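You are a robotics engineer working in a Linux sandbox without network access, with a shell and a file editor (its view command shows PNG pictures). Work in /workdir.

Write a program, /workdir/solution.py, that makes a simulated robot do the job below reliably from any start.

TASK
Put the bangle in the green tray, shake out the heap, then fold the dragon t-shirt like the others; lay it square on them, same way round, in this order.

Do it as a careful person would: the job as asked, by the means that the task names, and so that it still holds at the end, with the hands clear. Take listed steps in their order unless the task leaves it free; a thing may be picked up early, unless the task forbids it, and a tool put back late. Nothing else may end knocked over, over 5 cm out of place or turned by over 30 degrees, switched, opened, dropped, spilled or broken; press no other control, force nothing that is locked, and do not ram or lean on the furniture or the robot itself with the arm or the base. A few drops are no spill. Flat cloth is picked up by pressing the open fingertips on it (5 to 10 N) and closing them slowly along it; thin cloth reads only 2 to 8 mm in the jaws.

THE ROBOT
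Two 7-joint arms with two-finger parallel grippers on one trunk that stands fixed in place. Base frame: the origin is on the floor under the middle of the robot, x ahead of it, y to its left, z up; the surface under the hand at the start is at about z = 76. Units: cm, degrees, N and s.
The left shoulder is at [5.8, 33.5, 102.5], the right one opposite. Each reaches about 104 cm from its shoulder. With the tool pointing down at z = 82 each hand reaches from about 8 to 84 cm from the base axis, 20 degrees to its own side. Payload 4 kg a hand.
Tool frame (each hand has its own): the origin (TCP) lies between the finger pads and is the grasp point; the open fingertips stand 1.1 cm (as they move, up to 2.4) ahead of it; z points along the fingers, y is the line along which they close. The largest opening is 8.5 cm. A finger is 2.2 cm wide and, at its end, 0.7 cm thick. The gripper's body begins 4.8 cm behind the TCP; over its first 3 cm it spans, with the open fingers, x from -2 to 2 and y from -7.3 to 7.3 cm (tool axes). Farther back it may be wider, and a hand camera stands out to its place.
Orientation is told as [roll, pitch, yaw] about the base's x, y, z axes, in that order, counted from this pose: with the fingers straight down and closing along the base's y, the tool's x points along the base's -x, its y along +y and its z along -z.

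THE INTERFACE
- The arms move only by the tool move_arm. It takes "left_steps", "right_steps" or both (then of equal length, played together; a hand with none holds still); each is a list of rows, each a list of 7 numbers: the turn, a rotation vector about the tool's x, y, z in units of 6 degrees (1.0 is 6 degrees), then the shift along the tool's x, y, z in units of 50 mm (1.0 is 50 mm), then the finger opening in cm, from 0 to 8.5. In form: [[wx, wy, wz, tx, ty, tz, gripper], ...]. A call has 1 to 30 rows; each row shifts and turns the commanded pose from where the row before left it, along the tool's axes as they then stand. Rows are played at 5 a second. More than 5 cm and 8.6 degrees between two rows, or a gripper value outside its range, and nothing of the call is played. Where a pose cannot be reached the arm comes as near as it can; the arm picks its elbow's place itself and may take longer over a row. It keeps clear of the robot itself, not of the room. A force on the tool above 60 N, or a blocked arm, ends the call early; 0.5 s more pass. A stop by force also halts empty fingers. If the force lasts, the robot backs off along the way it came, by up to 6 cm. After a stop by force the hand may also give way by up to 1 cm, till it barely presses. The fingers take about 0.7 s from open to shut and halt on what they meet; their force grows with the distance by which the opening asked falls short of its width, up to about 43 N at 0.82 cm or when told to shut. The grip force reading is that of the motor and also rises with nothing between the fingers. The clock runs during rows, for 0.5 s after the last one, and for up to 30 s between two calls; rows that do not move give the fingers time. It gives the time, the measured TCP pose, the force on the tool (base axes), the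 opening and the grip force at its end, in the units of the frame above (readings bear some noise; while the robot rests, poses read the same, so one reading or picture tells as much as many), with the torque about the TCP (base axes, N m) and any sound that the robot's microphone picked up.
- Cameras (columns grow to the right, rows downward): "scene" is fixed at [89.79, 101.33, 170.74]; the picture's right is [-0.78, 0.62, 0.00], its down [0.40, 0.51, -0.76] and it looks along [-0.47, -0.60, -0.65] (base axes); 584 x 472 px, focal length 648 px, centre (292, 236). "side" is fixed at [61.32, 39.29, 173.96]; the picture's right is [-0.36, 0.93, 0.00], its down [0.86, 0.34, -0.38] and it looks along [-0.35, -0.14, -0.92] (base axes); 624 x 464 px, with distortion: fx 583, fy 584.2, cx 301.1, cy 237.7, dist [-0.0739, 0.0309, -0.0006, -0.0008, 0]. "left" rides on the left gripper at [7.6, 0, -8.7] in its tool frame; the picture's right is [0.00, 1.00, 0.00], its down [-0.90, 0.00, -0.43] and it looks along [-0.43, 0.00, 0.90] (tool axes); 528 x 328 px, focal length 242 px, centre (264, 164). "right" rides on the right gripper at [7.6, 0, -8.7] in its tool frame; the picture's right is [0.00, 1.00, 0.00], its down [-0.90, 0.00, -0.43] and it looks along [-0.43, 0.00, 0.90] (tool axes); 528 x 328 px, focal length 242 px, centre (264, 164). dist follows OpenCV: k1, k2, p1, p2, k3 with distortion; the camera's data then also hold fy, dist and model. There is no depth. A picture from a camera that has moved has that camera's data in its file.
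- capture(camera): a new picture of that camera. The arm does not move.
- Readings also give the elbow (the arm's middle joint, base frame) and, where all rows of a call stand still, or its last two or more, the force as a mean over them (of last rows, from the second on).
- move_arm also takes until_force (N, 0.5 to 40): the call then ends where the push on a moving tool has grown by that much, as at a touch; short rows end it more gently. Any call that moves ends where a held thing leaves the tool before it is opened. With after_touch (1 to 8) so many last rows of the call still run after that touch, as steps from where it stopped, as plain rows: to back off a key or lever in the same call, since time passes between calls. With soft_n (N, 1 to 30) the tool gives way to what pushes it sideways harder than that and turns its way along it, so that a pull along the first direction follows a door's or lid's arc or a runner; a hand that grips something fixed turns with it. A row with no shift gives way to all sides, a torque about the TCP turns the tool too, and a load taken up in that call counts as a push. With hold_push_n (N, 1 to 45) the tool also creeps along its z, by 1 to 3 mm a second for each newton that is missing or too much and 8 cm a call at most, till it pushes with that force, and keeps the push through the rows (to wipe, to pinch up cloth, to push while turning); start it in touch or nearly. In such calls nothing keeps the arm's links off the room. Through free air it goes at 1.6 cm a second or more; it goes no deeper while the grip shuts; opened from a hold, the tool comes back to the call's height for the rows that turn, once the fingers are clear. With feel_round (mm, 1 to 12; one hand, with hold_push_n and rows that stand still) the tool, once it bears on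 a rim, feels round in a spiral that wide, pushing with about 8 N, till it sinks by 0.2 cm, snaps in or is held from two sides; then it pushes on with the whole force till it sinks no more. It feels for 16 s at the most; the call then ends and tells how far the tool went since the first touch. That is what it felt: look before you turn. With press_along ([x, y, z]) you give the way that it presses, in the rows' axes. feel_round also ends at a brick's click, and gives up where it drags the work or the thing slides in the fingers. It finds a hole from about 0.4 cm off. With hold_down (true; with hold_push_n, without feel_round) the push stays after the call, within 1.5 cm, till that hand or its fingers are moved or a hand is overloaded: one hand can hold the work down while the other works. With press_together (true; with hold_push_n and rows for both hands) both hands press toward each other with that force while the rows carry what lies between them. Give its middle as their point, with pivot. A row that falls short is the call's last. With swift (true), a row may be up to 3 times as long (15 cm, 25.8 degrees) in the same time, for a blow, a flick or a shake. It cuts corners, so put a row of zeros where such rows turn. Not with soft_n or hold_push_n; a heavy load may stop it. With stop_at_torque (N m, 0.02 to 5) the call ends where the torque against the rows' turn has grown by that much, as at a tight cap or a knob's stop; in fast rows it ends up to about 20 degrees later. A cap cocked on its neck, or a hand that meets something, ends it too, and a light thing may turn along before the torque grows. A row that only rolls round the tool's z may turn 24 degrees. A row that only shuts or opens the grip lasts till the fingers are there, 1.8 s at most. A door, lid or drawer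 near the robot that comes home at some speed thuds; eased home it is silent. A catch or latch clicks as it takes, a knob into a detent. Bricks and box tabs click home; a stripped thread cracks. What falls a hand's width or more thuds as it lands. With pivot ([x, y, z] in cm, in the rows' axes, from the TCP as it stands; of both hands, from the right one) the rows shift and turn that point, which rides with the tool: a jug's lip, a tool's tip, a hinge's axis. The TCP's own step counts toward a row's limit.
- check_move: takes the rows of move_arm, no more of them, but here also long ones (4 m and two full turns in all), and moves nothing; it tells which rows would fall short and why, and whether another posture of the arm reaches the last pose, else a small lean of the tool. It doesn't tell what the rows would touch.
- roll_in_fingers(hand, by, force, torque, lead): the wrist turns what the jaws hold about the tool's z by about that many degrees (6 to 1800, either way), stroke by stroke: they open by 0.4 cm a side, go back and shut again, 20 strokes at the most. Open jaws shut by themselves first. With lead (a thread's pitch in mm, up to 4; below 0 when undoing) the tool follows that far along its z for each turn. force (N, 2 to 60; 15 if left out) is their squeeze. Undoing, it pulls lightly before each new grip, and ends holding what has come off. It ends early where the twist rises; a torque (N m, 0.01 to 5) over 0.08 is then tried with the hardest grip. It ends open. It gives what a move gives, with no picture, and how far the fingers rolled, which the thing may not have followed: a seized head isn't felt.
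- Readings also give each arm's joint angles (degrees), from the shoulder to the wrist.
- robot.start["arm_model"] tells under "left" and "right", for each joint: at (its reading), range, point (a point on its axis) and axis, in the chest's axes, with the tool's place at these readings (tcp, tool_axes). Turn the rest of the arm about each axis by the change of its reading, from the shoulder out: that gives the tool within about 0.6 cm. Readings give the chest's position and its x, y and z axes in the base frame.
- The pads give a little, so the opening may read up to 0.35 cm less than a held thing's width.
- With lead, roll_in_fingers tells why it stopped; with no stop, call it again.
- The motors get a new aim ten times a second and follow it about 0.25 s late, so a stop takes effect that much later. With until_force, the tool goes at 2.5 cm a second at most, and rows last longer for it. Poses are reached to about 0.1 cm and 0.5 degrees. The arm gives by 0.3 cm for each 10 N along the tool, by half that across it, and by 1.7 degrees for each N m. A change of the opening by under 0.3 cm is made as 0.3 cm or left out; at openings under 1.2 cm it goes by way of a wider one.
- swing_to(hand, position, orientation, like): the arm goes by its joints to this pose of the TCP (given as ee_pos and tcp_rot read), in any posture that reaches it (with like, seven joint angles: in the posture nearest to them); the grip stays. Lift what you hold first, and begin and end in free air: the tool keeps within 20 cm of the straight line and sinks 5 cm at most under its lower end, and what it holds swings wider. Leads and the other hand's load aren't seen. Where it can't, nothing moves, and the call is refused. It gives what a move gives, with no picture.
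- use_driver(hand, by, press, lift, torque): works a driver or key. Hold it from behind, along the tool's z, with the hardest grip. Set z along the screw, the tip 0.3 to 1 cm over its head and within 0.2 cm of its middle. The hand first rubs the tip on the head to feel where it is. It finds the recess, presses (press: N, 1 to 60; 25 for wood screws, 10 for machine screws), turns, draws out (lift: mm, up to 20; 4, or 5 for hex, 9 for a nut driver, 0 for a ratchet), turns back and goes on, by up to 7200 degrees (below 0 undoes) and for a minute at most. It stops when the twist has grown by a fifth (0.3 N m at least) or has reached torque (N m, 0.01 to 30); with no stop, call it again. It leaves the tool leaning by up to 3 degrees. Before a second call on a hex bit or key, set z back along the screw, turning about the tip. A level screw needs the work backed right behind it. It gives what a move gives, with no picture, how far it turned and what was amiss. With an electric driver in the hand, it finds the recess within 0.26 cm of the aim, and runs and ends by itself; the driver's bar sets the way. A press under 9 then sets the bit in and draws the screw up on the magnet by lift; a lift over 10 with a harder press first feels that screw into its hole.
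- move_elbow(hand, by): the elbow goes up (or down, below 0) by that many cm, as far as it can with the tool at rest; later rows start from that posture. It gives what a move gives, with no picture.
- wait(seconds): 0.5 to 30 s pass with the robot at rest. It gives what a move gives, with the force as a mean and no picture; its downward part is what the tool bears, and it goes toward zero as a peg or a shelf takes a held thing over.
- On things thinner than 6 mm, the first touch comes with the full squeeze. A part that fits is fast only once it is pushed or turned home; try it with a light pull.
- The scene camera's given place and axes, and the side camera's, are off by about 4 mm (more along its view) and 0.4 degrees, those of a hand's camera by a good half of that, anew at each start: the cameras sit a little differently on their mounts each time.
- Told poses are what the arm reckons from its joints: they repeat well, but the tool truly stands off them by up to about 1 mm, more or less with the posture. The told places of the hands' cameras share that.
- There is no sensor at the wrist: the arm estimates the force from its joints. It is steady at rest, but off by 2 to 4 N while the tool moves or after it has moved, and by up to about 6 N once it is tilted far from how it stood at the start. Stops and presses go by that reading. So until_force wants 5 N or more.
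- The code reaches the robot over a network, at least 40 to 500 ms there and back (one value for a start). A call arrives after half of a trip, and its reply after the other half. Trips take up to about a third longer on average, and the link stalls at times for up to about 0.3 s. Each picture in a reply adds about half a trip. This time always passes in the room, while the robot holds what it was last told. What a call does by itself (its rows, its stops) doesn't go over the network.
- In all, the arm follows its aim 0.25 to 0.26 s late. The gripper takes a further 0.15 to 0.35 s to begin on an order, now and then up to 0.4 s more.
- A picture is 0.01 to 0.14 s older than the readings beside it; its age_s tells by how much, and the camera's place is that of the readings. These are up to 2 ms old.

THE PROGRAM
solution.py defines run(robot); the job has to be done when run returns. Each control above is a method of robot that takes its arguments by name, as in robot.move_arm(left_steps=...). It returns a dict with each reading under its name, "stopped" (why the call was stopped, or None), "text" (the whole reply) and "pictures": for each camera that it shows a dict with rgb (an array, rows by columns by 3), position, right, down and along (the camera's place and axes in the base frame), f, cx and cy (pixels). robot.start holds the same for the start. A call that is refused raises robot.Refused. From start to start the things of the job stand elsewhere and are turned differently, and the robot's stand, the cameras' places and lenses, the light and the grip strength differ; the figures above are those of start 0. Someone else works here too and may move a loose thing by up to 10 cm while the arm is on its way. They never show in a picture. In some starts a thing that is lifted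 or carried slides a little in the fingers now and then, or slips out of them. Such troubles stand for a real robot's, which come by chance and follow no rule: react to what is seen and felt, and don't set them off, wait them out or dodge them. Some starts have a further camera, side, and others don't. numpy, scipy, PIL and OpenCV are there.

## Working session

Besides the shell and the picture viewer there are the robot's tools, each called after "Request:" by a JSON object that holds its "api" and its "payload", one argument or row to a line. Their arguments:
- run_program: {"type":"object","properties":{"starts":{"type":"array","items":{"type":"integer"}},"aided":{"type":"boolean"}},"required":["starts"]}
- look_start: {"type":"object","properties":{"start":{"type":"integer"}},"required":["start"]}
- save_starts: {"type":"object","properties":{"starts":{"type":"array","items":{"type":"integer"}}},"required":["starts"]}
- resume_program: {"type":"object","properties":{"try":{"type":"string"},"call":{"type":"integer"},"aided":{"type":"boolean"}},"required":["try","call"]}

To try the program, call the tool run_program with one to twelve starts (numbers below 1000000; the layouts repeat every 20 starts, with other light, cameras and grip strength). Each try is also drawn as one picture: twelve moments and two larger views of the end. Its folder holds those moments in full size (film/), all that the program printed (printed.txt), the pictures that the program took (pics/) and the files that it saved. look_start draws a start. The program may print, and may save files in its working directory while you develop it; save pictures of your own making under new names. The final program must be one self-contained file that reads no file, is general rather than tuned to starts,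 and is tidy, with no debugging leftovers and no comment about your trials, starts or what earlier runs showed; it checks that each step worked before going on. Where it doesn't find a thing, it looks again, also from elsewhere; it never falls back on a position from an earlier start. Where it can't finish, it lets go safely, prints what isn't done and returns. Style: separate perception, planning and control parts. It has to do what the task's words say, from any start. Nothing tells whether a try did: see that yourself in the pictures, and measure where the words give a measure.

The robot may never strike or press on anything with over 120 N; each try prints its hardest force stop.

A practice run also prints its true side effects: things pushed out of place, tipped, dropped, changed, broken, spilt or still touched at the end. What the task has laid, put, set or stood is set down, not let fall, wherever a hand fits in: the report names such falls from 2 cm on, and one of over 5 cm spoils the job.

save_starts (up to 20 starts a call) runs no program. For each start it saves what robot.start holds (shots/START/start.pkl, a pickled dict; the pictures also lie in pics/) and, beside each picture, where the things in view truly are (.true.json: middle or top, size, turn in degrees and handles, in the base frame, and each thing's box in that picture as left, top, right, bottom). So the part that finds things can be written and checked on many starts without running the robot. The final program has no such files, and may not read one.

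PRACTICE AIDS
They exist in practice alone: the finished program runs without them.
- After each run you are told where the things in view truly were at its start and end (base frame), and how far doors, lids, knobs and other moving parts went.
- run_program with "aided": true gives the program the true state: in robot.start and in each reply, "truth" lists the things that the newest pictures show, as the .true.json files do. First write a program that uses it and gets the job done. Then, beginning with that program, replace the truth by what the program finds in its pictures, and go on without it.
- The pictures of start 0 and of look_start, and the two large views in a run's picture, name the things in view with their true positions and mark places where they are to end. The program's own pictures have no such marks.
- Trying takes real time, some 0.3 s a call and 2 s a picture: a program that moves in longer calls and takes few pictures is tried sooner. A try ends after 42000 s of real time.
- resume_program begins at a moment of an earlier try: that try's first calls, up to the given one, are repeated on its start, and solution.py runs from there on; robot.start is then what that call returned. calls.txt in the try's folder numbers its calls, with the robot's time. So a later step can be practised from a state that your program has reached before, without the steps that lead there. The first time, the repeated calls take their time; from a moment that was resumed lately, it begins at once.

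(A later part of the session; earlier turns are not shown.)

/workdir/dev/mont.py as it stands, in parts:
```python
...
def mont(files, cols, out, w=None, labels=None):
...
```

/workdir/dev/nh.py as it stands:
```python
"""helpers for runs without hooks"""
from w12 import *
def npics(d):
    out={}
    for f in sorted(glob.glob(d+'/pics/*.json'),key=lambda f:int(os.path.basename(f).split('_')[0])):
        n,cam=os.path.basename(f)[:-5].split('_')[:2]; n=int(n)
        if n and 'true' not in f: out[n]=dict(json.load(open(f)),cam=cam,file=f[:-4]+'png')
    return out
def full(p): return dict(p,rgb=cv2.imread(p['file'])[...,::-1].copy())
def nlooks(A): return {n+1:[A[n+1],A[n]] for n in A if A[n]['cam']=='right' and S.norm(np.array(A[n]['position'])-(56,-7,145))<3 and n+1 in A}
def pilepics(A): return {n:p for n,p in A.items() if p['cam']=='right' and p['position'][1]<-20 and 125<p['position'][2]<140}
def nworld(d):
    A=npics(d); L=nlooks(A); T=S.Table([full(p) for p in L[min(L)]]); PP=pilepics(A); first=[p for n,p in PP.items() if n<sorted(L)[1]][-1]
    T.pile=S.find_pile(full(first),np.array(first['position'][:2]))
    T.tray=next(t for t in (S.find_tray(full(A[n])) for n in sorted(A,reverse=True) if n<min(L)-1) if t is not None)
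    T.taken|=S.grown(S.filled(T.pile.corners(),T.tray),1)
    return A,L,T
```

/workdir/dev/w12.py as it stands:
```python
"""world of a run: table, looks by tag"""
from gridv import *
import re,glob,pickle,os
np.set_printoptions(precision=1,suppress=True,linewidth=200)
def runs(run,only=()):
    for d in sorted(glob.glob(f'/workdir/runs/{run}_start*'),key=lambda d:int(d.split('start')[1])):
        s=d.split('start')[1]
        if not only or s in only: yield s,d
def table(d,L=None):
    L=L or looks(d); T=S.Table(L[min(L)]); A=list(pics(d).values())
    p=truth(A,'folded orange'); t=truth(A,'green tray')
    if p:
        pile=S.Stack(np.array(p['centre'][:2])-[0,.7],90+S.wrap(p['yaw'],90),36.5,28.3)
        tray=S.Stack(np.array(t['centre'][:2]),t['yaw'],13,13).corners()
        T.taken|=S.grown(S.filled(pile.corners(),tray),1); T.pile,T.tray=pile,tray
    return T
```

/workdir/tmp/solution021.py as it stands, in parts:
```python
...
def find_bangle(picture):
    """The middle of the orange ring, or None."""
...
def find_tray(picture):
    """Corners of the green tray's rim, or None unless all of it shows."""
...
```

View /workdir/tmp/m.png

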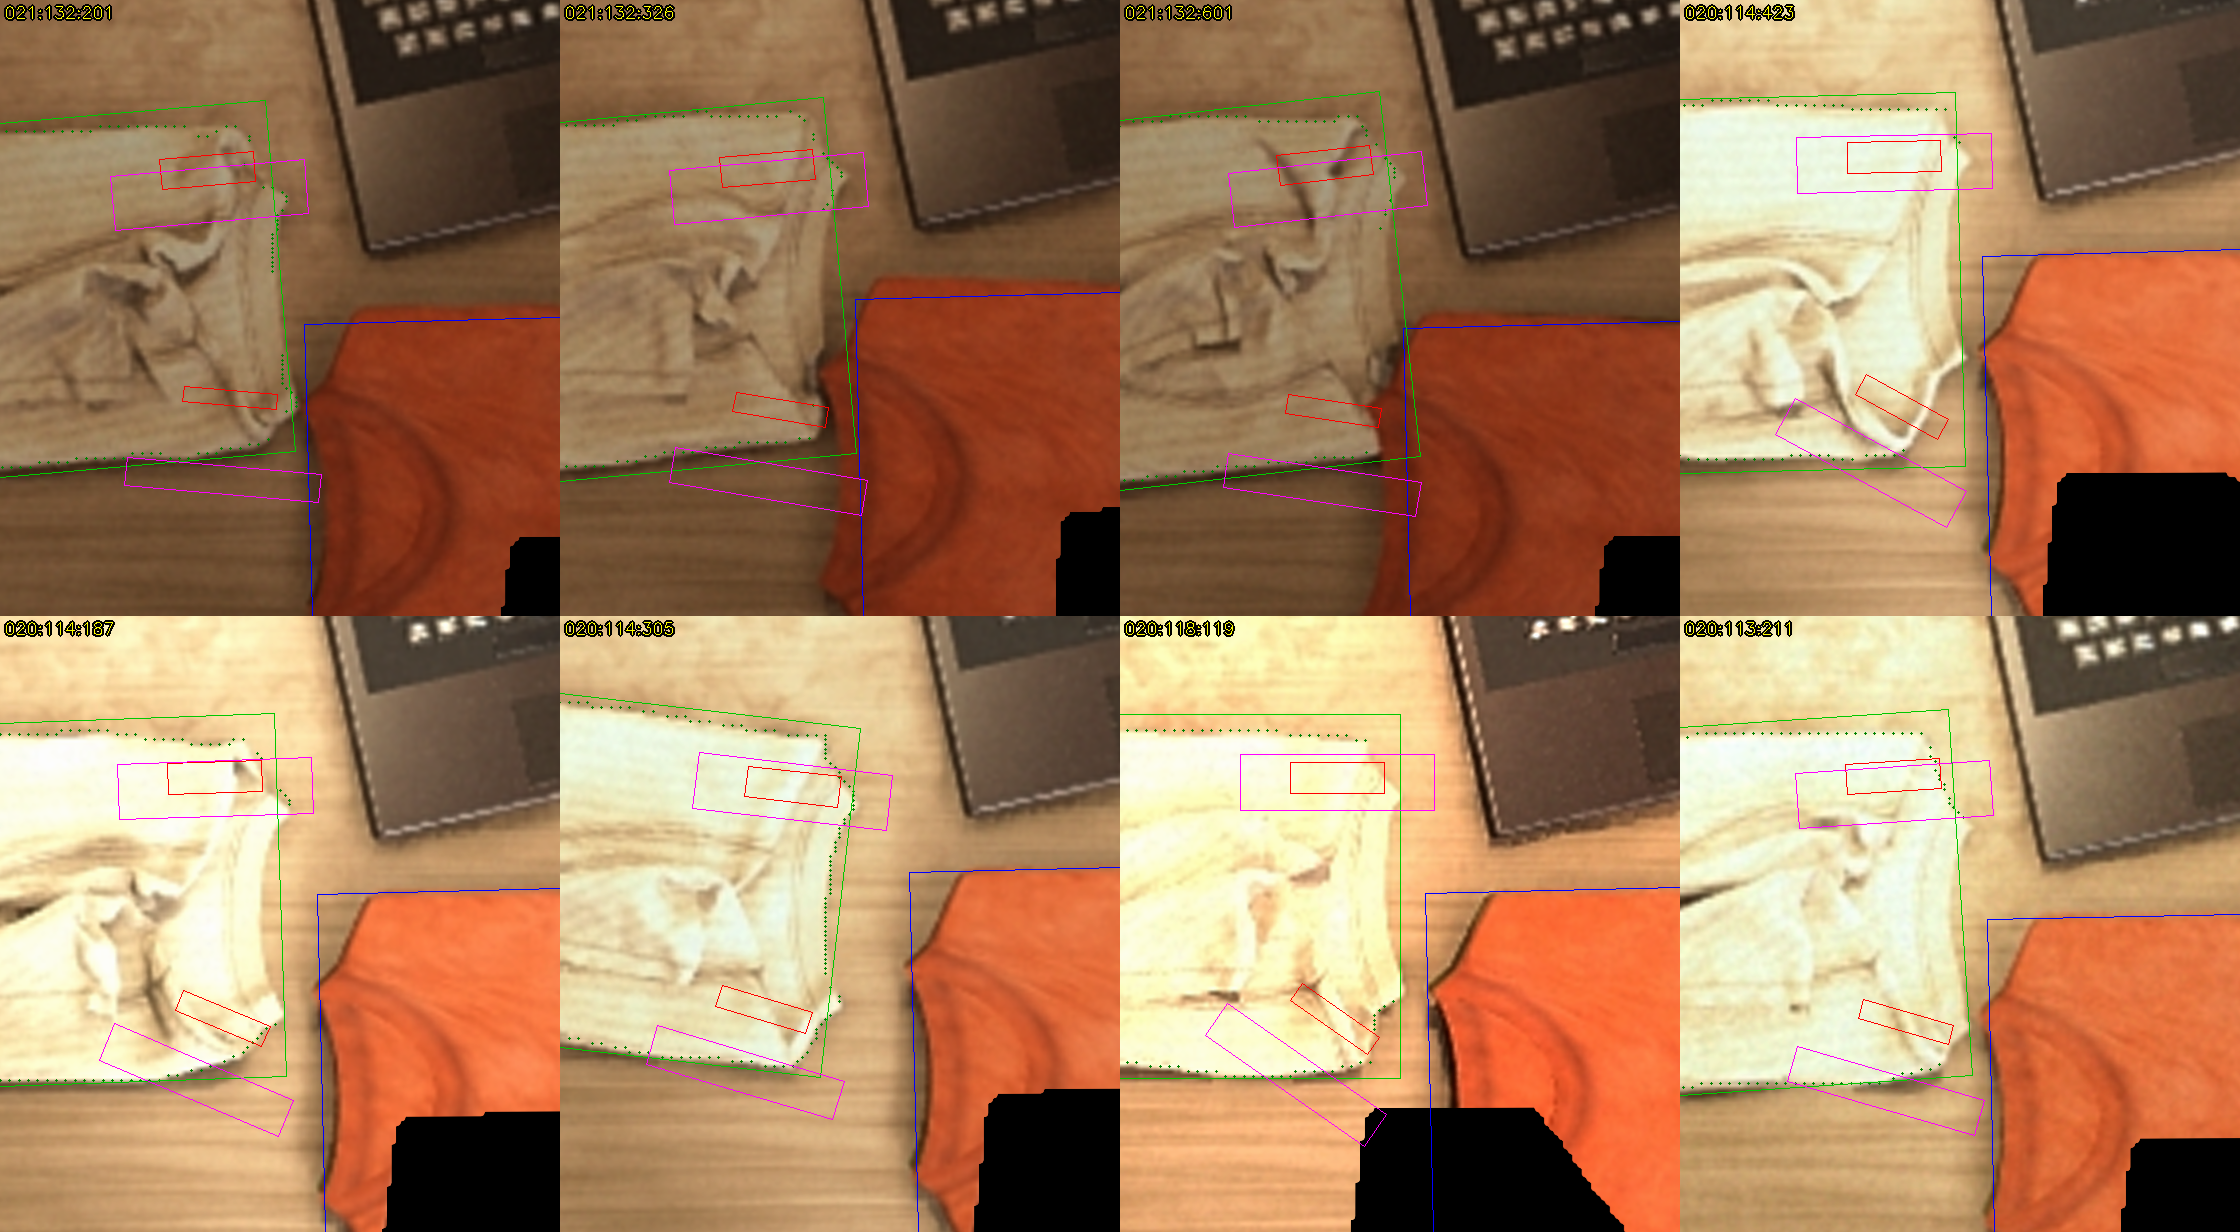

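```bash
cd /workdir/dev; cat > e26.py <<'E'
from nh import *
s,d=next(runs('021',['137'])); A=npics(d); ims=[];lab=[]
keys=[k for k in sorted(A) if A[k]['cam']=='left' and (k<36 or k>287)]
for k in keys:
    p=full(A[k]); b=S.find_bangle(p); t=S.find_tray(p); print(k,np.round(p['position']),b,t is not None and t.mean(0))
    ims.append(p['rgb'][...,::-1].copy()); lab.append(str(k))
mont(ims,4,'/workdir/tmp/m.png',None,lab)
E
python3 e26.py
```

```text
6 [ 32.  42. 140.] [54.8 29.1] [51.3 48.1]
8 [ 32.  42. 140.] [54.8 29.1] [51.3 48.2]
11 [63. 29. 99.] [54.8 29.1] False
17 [63. 32. 91.] None False
19 [59. 51. 91.] None False
26 [ 32.  42. 140.] None [51.2 48.1]
28 [ 32.  42. 140.] None [51.3 48.1]
30 [ 50.  30. 140.] None [51.3 48.1]
33 [ 26.  60. 140.] [51.4 47.9] [51.3 48.2]
35 [59. 48. 99.] [50.8 48.1] [51.3 48.1]
289 [59. 48. 99.] [50.8 48.1] [51.3 48.2]
291 [ 32.  42. 140.] [51.3 48.1] [51.3 48.1]
293 [ 32.  42. 140.] None [51.3 48.2]
295 [ 32.  42. 140.] None [51.2 48.2]
297 [ 50.  30. 140.] None [51.3 48.1]
299 [ 26.  60. 140.] None [51.3 48.2]
```

View /workdir/tmp/m.png

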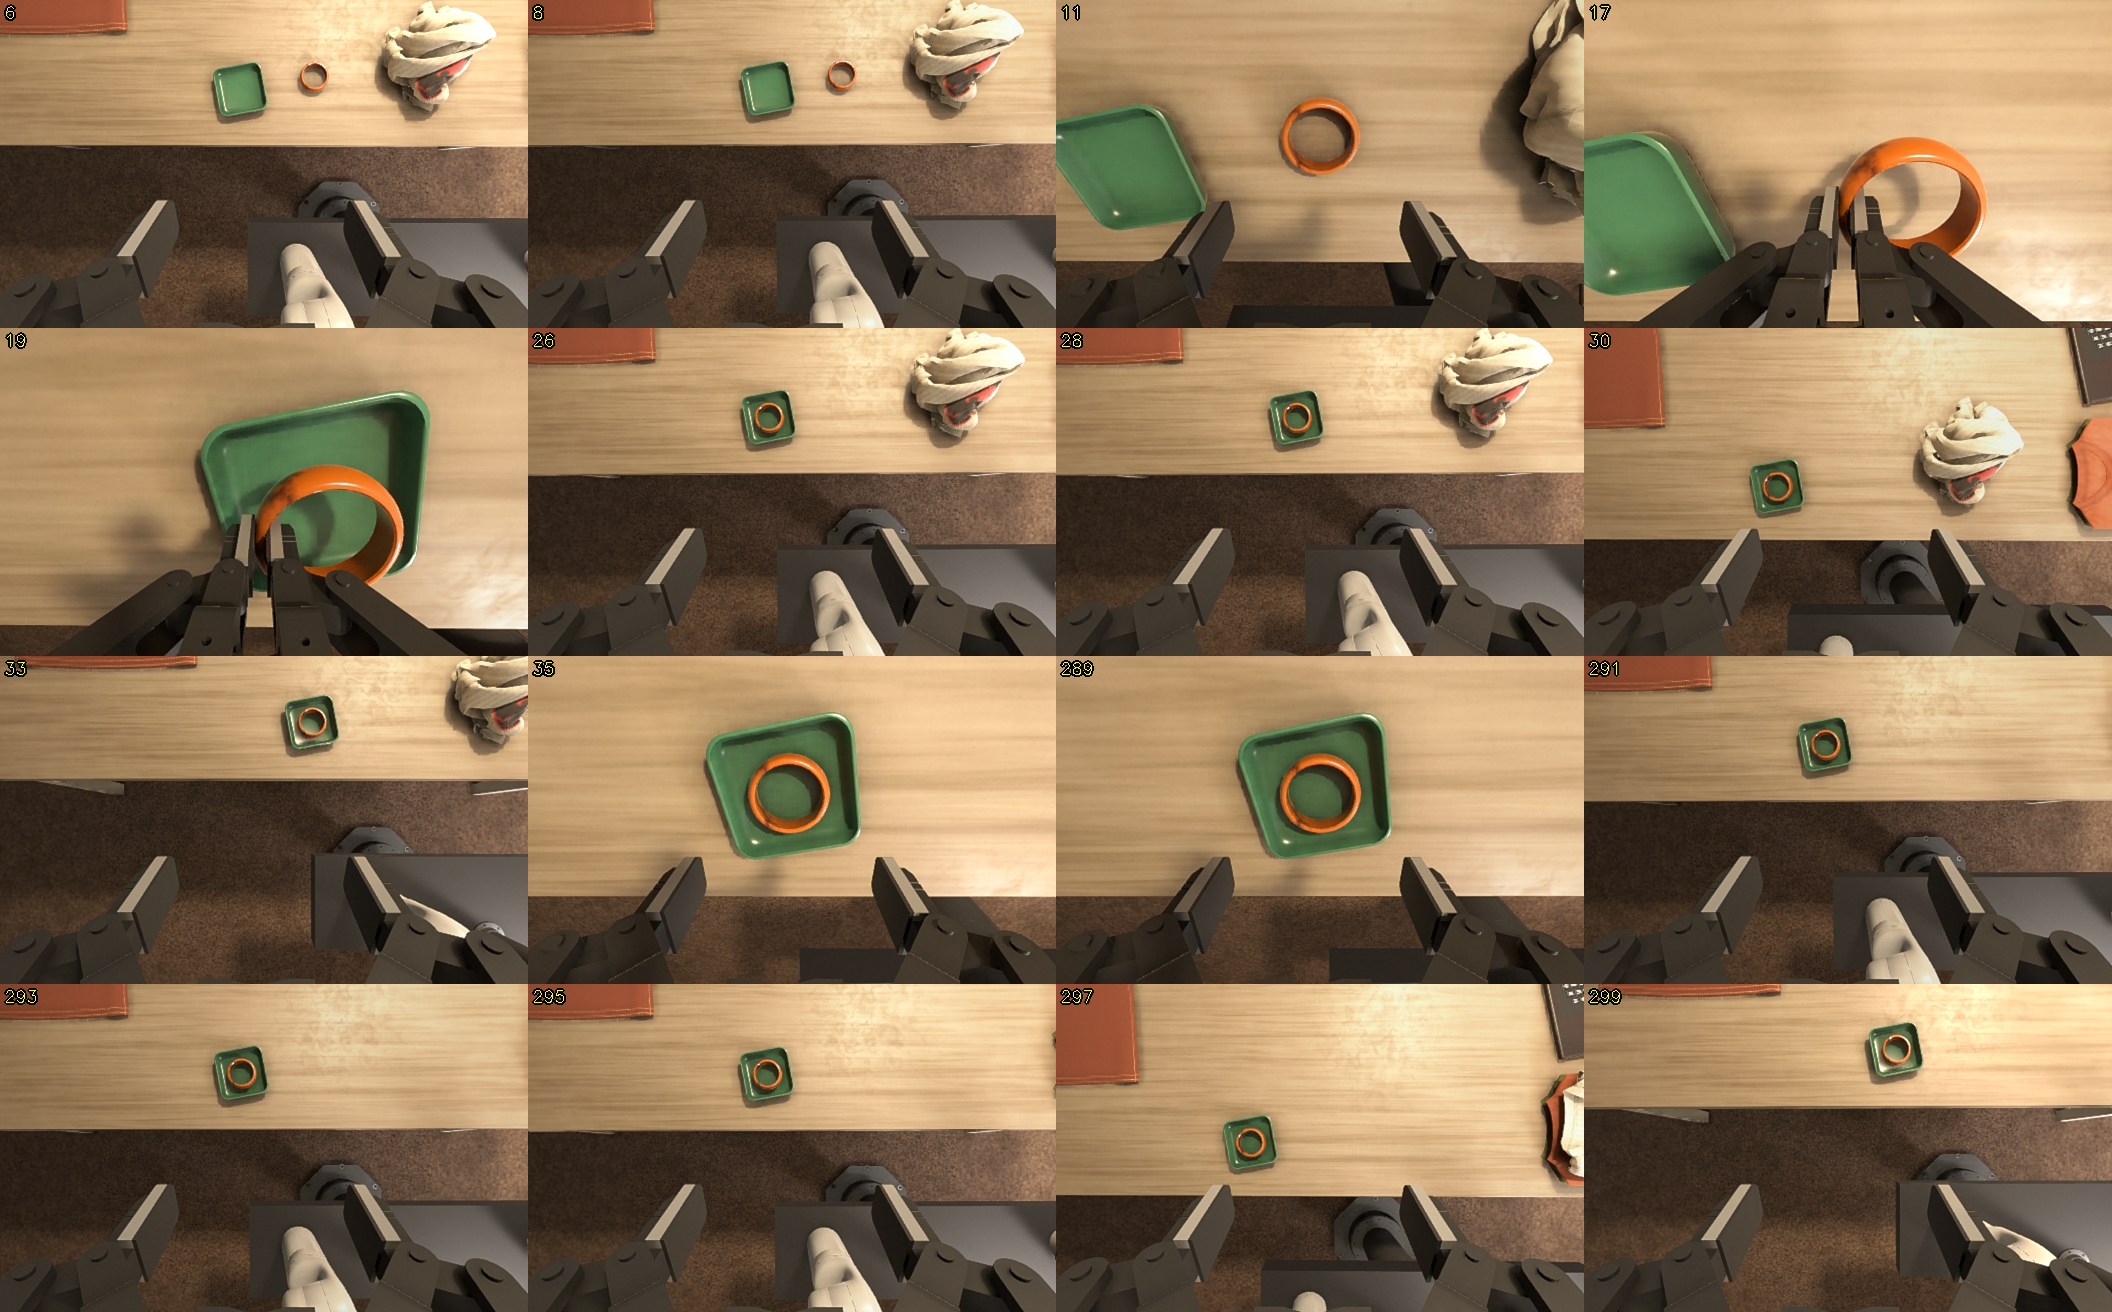

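```bash
cd /workdir; ls; wc -l src/*; cat src/p0_head.py src/p1_perception.py
```

```text
dev
pics
runs
shots
solution.py
src
start0
tmp
   46 src/p0_head.py
  497 src/p1_perception.py
  443 src/p2_planning.py
  185 src/p3_control.py
  424 src/p4_job.py
 1595 total
"""Bangle into the tray; shake out the heap; fold the t-shirt and lay it on the pile.

Lengths are in cm and angles in degrees, in the base frame. A place on the shirt is
(u, v): u runs across it from its middle line, v from the hem toward the collar.
"""
import re
from contextlib import suppress
from dataclasses import dataclass, replace
from itertools import product

import cv2
import numpy as np
from scipy import ndimage, optimize, stats
from scipy.spatial import KDTree
from scipy.spatial.transform import Rotation, Slerp

HANDS = ("left", "right")
TABLE = 76.0
BANGLE_RADIUS = 3.35
PILE_TOP, PILE_BULGE = TABLE + 4.0, np.array([1.4, 0.5])

HALF_SHIRT = np.array([(24, 0), (24, 41), (29.5, 40), (36, 52), (20, 62), (8.3, 66.7), (4, 65.2)])
OUTLINE = np.vstack([HALF_SHIRT, HALF_SHIRT[::-1] * [-1, 1]])
SHIRT_LENGTH = HALF_SHIRT[:, 1].max()
NECKLINE = (1.5, 7.2, 20), (-1.7, 0, -5.7)
PRINT_PLACE, PRINT_RADIUS = np.array([0, 42.0]), 10.3


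class GiveUp(Exception):
    """A step cannot be finished."""


def norm(vector):
    return np.linalg.norm(vector, axis=-1)


def unit(angle):
    return np.array([np.cos(np.radians(angle)), np.sin(np.radians(angle))])


def bearing(vector):
    return np.degrees(np.arctan2(vector[1], vector[0]))


def wrap(angle, period=360):
    return (angle + period / 2) % period - period / 2


# ---------------------------------------------------------------- perception

CELL, WHITE = 1 / 3, np.log(255 + 8)
ORIGIN = np.array([12.0, -78.0])
GRID = ORIGIN + CELL * np.moveaxis(np.indices((300, 504)), 0, -1)
OPEN_FINGER = np.array([(84, 190), (126, 190), (166, 243), (265, 272), (265, 330), (118, 330), (106, 294), (80, 232)])
SHUT_FINGER = np.array([(0, 183), (26, 183), (42, 202), (52, 244), (96, 242), (232, 330), (0, 330)])


def cells(points):
    """Map places as OpenCV points."""
    return np.round((np.asarray(points)[..., :2] - ORIGIN)[..., ::-1] / CELL).astype(np.int32)


def area(mask):
    return mask.sum() * CELL ** 2


def blur(image, sigma):
    return cv2.GaussianBlur(image.astype(np.float32), (0, 0), sigma / CELL)


def depth(mask):
    """How far each cell lies inside the mask."""
    return CELL * cv2.distanceTransform(mask.astype(np.uint8), cv2.DIST_L2, 5)


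def grown(mask, by):
    return depth(~mask) <= by if by > 0 else depth(mask) > -by


def opened(mask, radius):
    return grown(grown(mask, -radius), radius)


def closed(mask, radius):
    return ndimage.binary_fill_holes(grown(grown(mask, radius), -radius) | mask)


def patches(mask, least):
    """The connected parts of a mask from a given area on, largest first."""
    labels, _ = ndimage.label(mask)
    sizes = np.bincount(labels.ravel()) * CELL ** 2
    return [labels == k for k in np.argsort(-sizes) if k and sizes[k] >= least]


def filled(*polygons):
    mask = np.zeros(GRID.shape[:2], np.uint8)
    for polygon in polygons:
        cv2.fillPoly(mask, [cells(polygon)], 1)
    return mask > 0


def hull(mask):
    return cv2.convexHull(GRID[mask].astype(np.float32))[:, 0].astype(float)


def lookup(image, points):
    index = np.moveaxis((np.asarray(points)[..., :2] - ORIGIN) / CELL, -1, 0)
    values = ndimage.map_coordinates(image, index.reshape(2, -1), order=1, mode="nearest")
    return values.reshape(index.shape[1:])


class TopView:
    """A picture of a hand's camera, redrawn as a map of log colours at one height."""

    def __init__(self, picture, height=TABLE + 0.3, finger=OPEN_FINGER):
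        self.height, self.camera = height, np.array(picture["position"])
        rays = np.dstack([GRID, np.full(GRID.shape[:2], height)]) - self.camera
        ahead = np.maximum(rays @ picture["along"], 1e-3)
        pixel = [(picture[centre] + picture["f"] * (rays @ picture[axis]) / ahead).astype(np.float32)
                 for centre, axis in (("cx", "right"), ("cy", "down"))]
        free = np.ones(picture["rgb"].shape[:2], np.uint8)
        for side in (1, -1):
            cv2.fillPoly(free, [(finger * [side, 1] + [picture["cx"], 0]).astype(np.int32)], 0)
        self.seen = grown(cv2.remap(free, *pixel, cv2.INTER_NEAREST) > 0, -0.7)
        rgb = cv2.remap(np.ascontiguousarray(picture["rgb"]), *pixel, cv2.INTER_LINEAR, borderMode=cv2.BORDER_REPLICATE)
        self.colour = np.log(blur(rgb, 0.25) + 8)
        self.light = self.colour.mean(-1)
        redness = self.colour[..., 0] - self.colour[..., 1]
        wood = self.seen & (self.light > np.median(self.light[self.seen])) & (np.abs(redness - 0.2) < 0.2)
        self.redness = redness - np.median(redness[wood]) if wood.any() else redness - 0.2

    def dark(self):
        return self.seen & (self.light < np.median(self.light[self.seen]) - 0.75)

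    def coloured(self):
        return self.seen & (np.abs(self.redness) > 0.25)

    def things(self):
        slope = np.hypot(*np.gradient(blur(self.colour[..., 2], 0.5), CELL))
        return (slope > 0.13) & grown(self.seen, -0.7) | self.dark() | self.coloured()


def find_bangle(picture):
    """The middle of the orange ring, or None."""
    view = TopView(picture, TABLE + 1.1)
    for patch in patches(opened(closed(view.seen & (view.redness > 0.18), 0.7), 1), 20):
        middle, radius = cv2.minEnclosingCircle(GRID[patch].astype(np.float32))
        round_ = 2.8 < radius < 5.5 and area(patch) > 0.7 * np.pi * radius ** 2
        if round_ and lookup(view.redness, middle) < 0.18:
            return GRID[patch].mean(0)
    return None


def find_held_bangle(picture, tip):
    """The middle of the bangle whose wall is between the fingertips, or None."""
    circle = BANGLE_RADIUS * unit(np.arange(0, 360, 10)).T
    match = np.max([lookup(1.0 * (TopView(picture, tip[2] + up).redness > 0.18), tip[:2] + circle[:, None] + circle).mean(1)
                    for up in (1, 3)], 0)
    return tip[:2] + circle[match.argmax()] if match.max() > 0.35 else None


def find_tray(picture):
    """Corners of the green tray's rim, or None unless all of it shows."""
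    view = TopView(picture, TABLE + 2)
    for patch in patches(closed(view.seen & (view.redness < -0.23), 2.5), 40):
        box = cv2.minAreaRect(GRID[patch].astype(np.float32))
        if 9 < min(box[1]) and max(box[1]) < 20 and view.redness[patch].min() < -0.33 and view.seen[grown(patch, 0.5)].all():
            return cv2.boxPoints(box).astype(float)
    return None


def follow_tray(picture, corners):
    """The tray's corners anew, from a near picture that may show only a part of it or none."""
    view = TopView(picture, TABLE + 2)
    green = view.seen & (view.redness < -0.25)
    wood = view.seen & (np.abs(view.redness) < 0.1) & (view.light > np.median(view.light[view.seen]) - 0.3)
    middle = corners.mean(0)
    body = GRID[filled(corners)][::5] - middle
    places = GRID[norm(GRID - middle) < 12]
    match = lookup(1.0 * green - wood, places[:, None] + body).mean(1) - 0.01 * norm(places - middle)
    return corners - middle + places[match.argmax()] if match.max() > 0.25 and norm(view.camera[:2] - middle) < 14 else corners


@dataclass
class Stack:
    """A folded garment: its middle, the bearing of its collar end and its size."""
    middle: np.ndarray
    heading: float
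    length: float
    width: float

    def place(self, along, across):
        """The point that far from the folded end, and to the left of the middle line."""
        return self.middle + (along - self.length / 2) * unit(self.heading) + across * unit(self.heading + 90)

    def locate(self, points):
        return (points[..., :2] - self.place(0, 0)) @ np.transpose([unit(self.heading), unit(self.heading + 90)])

    def outside(self, points):
        """How far points lie outside its outline."""
        return (np.abs(self.locate(points) - (self.length / 2, 0)) - (self.length / 2, self.width / 2)).max(-1)

    def corners(self):
        return np.array([self.place(a * self.length, b * self.width / 2) for a, b in ((0, 1), (0, -1), (1, -1), (1, 1))])


def box_round(mask, heading):
    """The rectangle round a mask, along its straight edges and nearest to a heading."""
    slope = np.gradient(blur(mask, 1))
    normals = slope[0] + 1j * slope[1]
    heading += wrap(np.angle((normals ** 4).sum(), deg=True) / 4 - heading, 90)
    axes = np.array([unit(heading), unit(heading + 90)])
    low, high = np.percentile(GRID[mask] @ axes.T, (0.1, 99.9), axis=0)
    return Stack((low + high) / 2 @ axes, heading, *(high - low + CELL))


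def skyline(mask, origin, heading):
    """For each cm to the left of a line, how far ahead along it a mask reaches."""
    offsets = GRID[mask] - origin
    lefts = np.round(offsets @ unit(heading + 90)).astype(int)
    steps = np.unique(lefts)
    return steps, ndimage.maximum(offsets @ unit(heading), lefts - steps[0], steps - steps[0]) + CELL / 2


def neck_offset(mask, origin, heading):
    """How far the neck lies to the left of a line along the shirt, by the shirt's outline."""
    outline, lefts = skyline(mask, origin, heading), np.arange(-10, 11)

    def misfit(middle):
        rest = np.interp(middle + lefts, *outline) - np.interp(np.abs(lefts), *NECKLINE)
        return np.abs(rest - np.polyval(np.polyfit(lefts, rest, 1), lefts)).mean() + 0.015 * abs(middle)

    return min(np.arange(-5, 5.1, 0.25), key=misfit)


def straight_edge(mask, origin, outward, half):
    """The ends, right one first, of the mask's edge that lies ahead of a point, and how far it bulges at most."""
    lefts, reach = skyline(mask, origin, outward)
    near = np.abs(lefts) <= half
    line = stats.theilslopes(reach[near], lefts[near], method="joint")[:2]
    ends = [origin + left * unit(outward + 90) + np.polyval(line, left) * unit(outward) for left in (-half, half)]
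    return np.array(ends), (reach - np.polyval(line, lefts))[near].max()


def find_pile(picture, near):
    """The pile of coloured garments that lies nearest to a place, or None; its collar is told by the seams."""
    view = TopView(picture, PILE_TOP - 0.5)
    least = 0.2
    for _ in range(2):
        found = patches(opened(closed(view.seen & (view.redness > least), 0.4), 1.5), 400)
        if not found:
            return None
        mask = min(found, key=lambda patch: norm(GRID[patch].mean(0) - near))
        least = 0.6 * np.median(view.redness[mask])
    seams = (blur(view.light, 1) - view.light)[grown(mask, -2.5)]
    collar = np.median(GRID[grown(mask, -2.5)][seams > np.percentile(seams, 98)], 0)
    top = box_round(mask, bearing(collar - GRID[mask].mean(0)))
    return Stack(top.middle, top.heading, *(PILE_BULGE + (top.length, top.width)))


def patched(colour, known):
    """A colour map in which the unknown cells are filled in from the known ones."""
    small = cv2.resize(np.dstack([colour, np.ones(known.shape)]) * known[..., None], None, fx=1 / 6, fy=1 / 6,
                       interpolation=cv2.INTER_AREA)
    spread = sum(weight * cv2.GaussianBlur(small, (0, 0), sigma) for weight, sigma in ((1, 1.5), (0.02, 4), (1e-4, 16)))
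    guess = cv2.resize(spread[..., :3] / (spread[..., 3:] + 1e-15), known.shape[::-1])
    return np.where(known[..., None], colour, guess)


@dataclass
class Sight:
    """Masks of the shirt, of its print, of all that a camera saw and of the shadow lines along its layers."""
    cloth: np.ndarray
    ink: np.ndarray
    seen: np.ndarray
    lines: np.ndarray = False

    def inside(self, point, by=1.3):
        """The nearest point that lies well on the cloth."""
        points = GRID[grown(self.cloth, -by)]
        return points[norm(points - point).argmin()]

    def end(self, heading):
        """A point just inside the cloth's farthest end in a direction."""
        points = GRID[self.cloth]
        return self.inside(points[(points @ unit(heading)).argmax()])

    def tips(self, near):
        """Points just inside the corners of the cloth's outline, the nearest to a place first."""
        corners = cv2.approxPolyDP(hull(self.cloth).astype(np.float32), 3, True)[:, 0]
        return [self.inside(corner) for corner in corners[np.argsort(norm(corners - near))]]

    def extent(self):
        corners = hull(self.cloth)
        return norm(corners[:, None] - corners).max()

    def armpit(self):
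        """The deepest notch in the cloth's outline."""
        return GRID[~self.cloth][depth(filled(hull(self.cloth)))[~self.cloth].argmax()]

    def box(self, heading):
        return box_round(opened(self.cloth, 2), heading)


class Backdrop:
    """How the table looks from one place without the shirt, which lies within `hidden` in this view."""

    def __init__(self, view, edge, hidden):
        self.view = view
        on_top = GRID[..., 0] > edge + 1.7
        self.taken = closed(view.things() & on_top, 1) & ~hidden
        self.fixed = grown(self.taken, 1) | (GRID[..., 0] < edge)
        self.wood = view.seen & on_top & ~self.fixed & ~hidden
        self.bare = patched(view.colour, self.wood)
        glare = np.maximum(blur(self.bare[..., 2], 2) - np.median(self.bare[self.wood, 2]), 0)
        self.weight = np.exp(-10 * glare) / (20 ** 2 + norm(GRID - view.camera[:2]) ** 2) ** 2

    def votes(self, picture):
        """Weighted votes of a later picture from the same place: seen, pale cloth, dark, and dark red."""
        view = TopView(picture, self.view.height)
        both = view.seen & self.view.seen
        change = view.colour - self.view.colour
        counts, bins = np.histogram(change[both & self.wood][:, 2], 100, (-1, 1))
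        gain = np.median(change[both & self.wood & (np.abs(change[..., 2] - bins[counts.argmax()] - 0.01) < 0.04)], 0)
        same = self.fixed & (np.abs(change - gain).max(-1) < 0.25)
        red, green, blue = np.moveaxis(view.colour - np.minimum(self.bare + gain, WHITE), -1, 0)
        red = np.where(view.colour[..., 0] > WHITE - 0.02, np.maximum(red, 3 * green - 2 * blue), red)
        pale = np.clip(blue / 0.4, -0.2, 1.2) * 0.4 + np.clip((blue - red) / 0.2, -0.5, 1.2) * 0.3 \
            + np.clip((green - red) / 0.1, -0.5, 1.2) * 0.3
        dark = ~same & (green < -0.2)
        weight = self.weight * np.exp(-20 * np.maximum(self.bare[..., 0] + gain[0] - WHITE, 0))
        return both * weight * np.array([both, pale * (~same & (green > -0.5)), dark, dark & (red - green > 0.2)])


def find_shirt(backdrops, pictures, without_ink):
    """Masks of the shirt and of its print; the print is not looked for in `without_ink`."""
    votes = sum(backdrop.votes(picture) for backdrop, picture in zip(backdrops, pictures))
    pale, dark, red = votes[1:] / (votes[0] + 1e-20)
    cloth = opened(pale > 0.36, 0.6)
    ink = (dark > 0.5) & grown(opened((red > 0.5) & ~without_ink, 0.3), 4) & grown(cloth, PRINT_RADIUS + 1) & ~without_ink
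    found = patches(closed(cloth | ink, 1.5), 100)
    if not found:
        raise GiveUp("the shirt is not to be seen")
    return Sight(found[0], ink & found[0], votes[0] > 0)


def paler(colour, wood, least):
    """Where log colours are paler than at the places that show wood."""
    change = colour - np.median(colour[wood], 0)
    return (change[..., 2] > least[0]) & (change @ (-0.8, 0.4, 0.6) > least[1])


def wood_round(view, stack):
    ring = view.seen & (np.abs(stack.outside(GRID) - 8) < 4) & (np.abs(view.redness) < 0.08)
    return ring & (view.light > np.percentile(view.light[view.seen], 60) - 0.3)


def cloth_at(mask, stack):
    """The parts of a mask that lie largely within a stack's outline."""
    outside = stack.outside(GRID)
    parts = [patch for patch in patches(opened(mask & (outside < 9), 0.6), 5) if (outside[patch] < 0).mean() > 0.3]
    return mask & np.any(parts, 0)


def find_on_pile(before, after, pile):
    """The shirt on the pile, from pictures taken at one place before and after it was laid there; or None."""
    before, view = (TopView(picture, PILE_TOP + 1.3) for picture in (before, after))
    wood = wood_round(view, pile)
    pale = cloth_at(view.seen & paler(view.colour, wood, (-0.15, 0.04)) & paler(view.colour - before.colour, wood, (0.1, -1)), pile)
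    if area(pale) < 200:
        return None
    ink = opened(filled(hull(pale)) & view.seen & (view.colour[..., 1] < np.median(view.colour[pale, 1]) - 0.4), 1)
    cloth, lines = closed(pale | ink, 2), ndimage.black_tophat(view.colour[..., 2], (5, 1)) > 0.1
    return Sight(cloth, ink, view.seen, lines & grown(cloth, -1) & ~grown(ink, 1))


def follow_pile(picture, pile):
    """The pile's top garment anew, by what shows of it beyond the folded end of the shirt on it."""
    view = TopView(picture, PILE_TOP - 0.5)
    shows = opened(view.seen & (view.redness > 0.3) & (pile.outside(GRID) < 9), 0.6)
    dragged = (PILE_BULGE[0] / 2 - pile.locate(GRID[shows])[:, 0]).max(initial=0)
    return replace(pile, middle=pile.middle - dragged * unit(pile.heading))


def find_hem(picture, lower):
    """The corners of the hem, left one first, seen by a hand that holds the upper part up over the `lower` one; or None."""
    view = TopView(picture, TABLE + 0.8, SHUT_FINGER)
    cloth = closed(cloth_at(view.seen & paler(view.colour, wood_round(view, lower), (0, 0.08)), lower), 2)
    if area(cloth) < 250:
        return None
    ends, _ = straight_edge(cloth, GRID[cloth].mean(0), lower.heading, 8)
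    left = bearing(ends[1] - ends[0])
    offsets = GRID[cloth] - ends.mean(0)
    reach = np.percentile(offsets[offsets @ unit(left - 90) > -7] @ unit(left), (99, 1))
    return ends.mean(0) + np.outer(reach, unit(left)) if -9 < reach[0] - reach[1] - lower.width < 5 else None


class Table:
    """What is where on the table at the start."""

    def __init__(self, pictures):
        views = [TopView(picture) for picture in pictures]
        self.edge = self.near_edge(views)
        self.top = (GRID[..., 0] > self.edge) & closed(np.any([view.seen for view in views], 0), 3)
        self.heap = self.find_heap(views)
        self.backdrops = [Backdrop(view, self.edge, grown(self.heap, 5)) for view in views]
        things = np.any([backdrop.taken for backdrop in self.backdrops], 0)
        bulky = opened(closed(np.any([view.dark() for view in views], 0) & things, 1), 4)
        for patch in patches(bulky, 250):
            things |= closed(things & grown(patch, 18), 7)
        things = opened(closed(things, 0.5), 1.2)
        self.taken = things & np.any(patches(things, 20), 0)

    @staticmethod
    def near_edge(views):
        light = np.ma.concatenate([np.ma.array(np.diff(blur(view.light, 0.4), axis=0), mask=~view.seen[:-1])
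                                   for view in views], 1)
        step = np.ma.median(light, 1).filled(0)[:int(40 / CELL)]
        return ORIGIN[0] + CELL * (np.flatnonzero(step > 0.6 * step.max())[-1] - 0.5)

    def find_heap(self, views):
        things = np.any([view.things() for view in views], 0) & (GRID[..., 0] > self.edge + 1.7)
        coloured = np.any([view.coloured() for view in views], 0)
        bright = np.any([view.seen & (view.light > np.median(view.light[view.seen])) for view in views], 0)
        rumpled = closed(things & ~grown(opened(closed(coloured, 0.5), 3), 3), 2)
        found = [patch for patch in patches(opened(rumpled, 3), 200) if bright[patch].mean() > 0.35]
        if not found:
            raise GiveUp("no heap is to be seen")
        return filled(hull(min(found, key=lambda patch: norm(GRID[patch].mean(0)))))

    def shirt(self, pictures):
        """The shirt, from pictures taken where the first ones were."""
        return find_shirt(self.backdrops, pictures, grown(self.taken, 1) | ~self.top)


def cut(polygon, normal, offset):
    """The part of a polygon on the inner side of a line."""
    beyond = polygon @ normal - offset
    following = np.roll(polygon, -1, 0)
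    crosses = beyond * np.roll(beyond, -1) < 0
    share = beyond / np.where(crosses, beyond - np.roll(beyond, -1), 1)
    points = np.stack([polygon, polygon + share[:, None] * (following - polygon)], 1)
    return points[np.stack([beyond <= 0, crosses], 1)]


def mirrored(points, normal, offset):
    return points - 2 * (points @ normal - offset)[..., None] * normal


@dataclass
class Shirt:
    """A flat shirt with one straight fold: what lies beyond `crease` in the direction `flap` is turned over.

    `hem` is the middle of the hem, `heading` the bearing of the collar; u runs to the left of it."""
    hem: np.ndarray
    heading: float
    flap: float = 0.0
    crease: float = 99.0
    misfit: float = 0.0
    face_up: bool = False

    def place(self, points):
        return self.hem + np.asarray(points) @ np.array([unit(self.heading + 90), unit(self.heading)])

    def beyond(self, point):
        return np.asarray(point) @ unit(self.flap) - self.crease

    def parts(self, polygon=OUTLINE):
        """Where the main part of a shape on the shirt lies, and where its turned part."""
        normal = unit(self.flap)
        turned = mirrored(cut(polygon, -normal, -self.crease), normal, self.crease)
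        return self.place(cut(polygon, normal, self.crease)), self.place(turned)

    def print_parts(self):
        return self.parts(PRINT_PLACE + PRINT_RADIUS * unit(np.arange(0, 360, 20)).T)


class ShirtFit:
    """Fits the outline of a once folded shirt to what is seen."""
    MIDDLE = np.array([0, 33.0])

    def __init__(self, sight):
        self.sight, self.places = sight, GRID[1::3, 1::3].copy()
        self.cloth, self.ink, self.seen = (cv2.resize(mask.astype(np.float32), None, fx=CELL, fy=CELL, interpolation=cv2.INTER_AREA)
                                           for mask in (sight.cloth, sight.ink, sight.seen))

    def shirt(self, values):
        x, y, heading, flap, crease = values
        shirt = Shirt(np.zeros(2), heading, flap, crease + self.MIDDLE @ unit(flap))
        shirt.hem = np.array([x, y]) - shirt.place(self.MIDDLE)
        return shirt

    def drawn(self, polygons):
        image = np.zeros(self.sight.cloth.shape, np.uint8)
        for polygon in filter(len, polygons):
            cv2.fillPoly(image, [cells(polygon)], 255)
        return cv2.resize(image, self.cloth.shape[::-1], interpolation=cv2.INTER_AREA) * np.float32(1 / 255)

    def misfit(self, values):
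        shirt = self.shirt(values)
        surplus = (self.drawn(shirt.parts()) - self.cloth) * self.seen
        inward = shirt.crease - (self.places - shirt.hem) @ unit(shirt.heading + 90 - shirt.flap)
        wrong = (np.abs(surplus) * np.where((surplus > 0) & (inward < 10), 0.4, 1)).sum()
        if self.ink.any():
            wrong += 2 * (self.ink * (1 - self.drawn(shirt.print_parts()))).sum()
        return wrong / self.cloth.sum()

    def guesses(self):
        """Each way to fold the shirt, laid with its crease along each long side of the cloth."""
        corners = cv2.approxPolyDP(hull(self.sight.cloth).astype(np.float32), 2, True)[:, 0]
        sides = np.roll(corners, -1, 0) - corners
        outward = [bearing(side) - 90 for side in sides[np.argsort(-norm(sides))[:3]]]
        middle, stage = GRID[self.sight.cloth].mean(0), GRID.mean((0, 1))
        for flap in range(0, 360, 10):
            for crease in (0, 4, 8, 12, 16, 21, 26, 36):
                moments = cv2.moments(self.drawn(self.shirt([*stage, 0, flap, crease]).parts()))
                offset = ORIGIN + CELL + np.array([moments["m01"], moments["m10"]]) / moments["m00"] - stage
                for side in outward:
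                    heading = side - 90 + flap
                    yield np.array([*(middle - norm(offset) * unit(bearing(offset) + heading)), heading, flap, crease])

    def refined(self, guess):
        simplex = guess + np.vstack([np.zeros(5), np.diag([2, 2, 5, 7, 2])])
        return optimize.minimize(self.misfit, guess, method="Nelder-Mead",
                                 options={"initial_simplex": simplex, "xatol": 0.2, "fatol": 1e-3, "maxfev": 250})

    def shows_front(self, shirt):
        """Whether the main part lies face up, by where the print shows."""
        main, turned = (self.drawn([part]) for part in shirt.print_parts())
        covered = self.drawn(shirt.parts()[1:])
        expected = [(False, 0 * main), (False, turned), (True, main), (True, main * (1 - covered))]
        return min(expected, key=lambda case: np.maximum(case[1] - self.ink, 6 * (self.ink - case[1])).sum())[0]

    def best(self):
        unlike = []
        for guess in sorted(self.guesses(), key=self.misfit):
            if len(unlike) < 14 and all(np.abs(wrap(guess[2:4] - other[2:4])).max() > 15 for other in unlike):
                unlike.append(guess)
        fits = [self.refined(guess) for guess in unlike]
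        fit = self.refined(min(fits, key=lambda fit: fit.fun).x)
        shirt = self.shirt(fit.x)
        shirt.misfit, shirt.face_up = fit.fun, self.shows_front(shirt)
        return shirt
```

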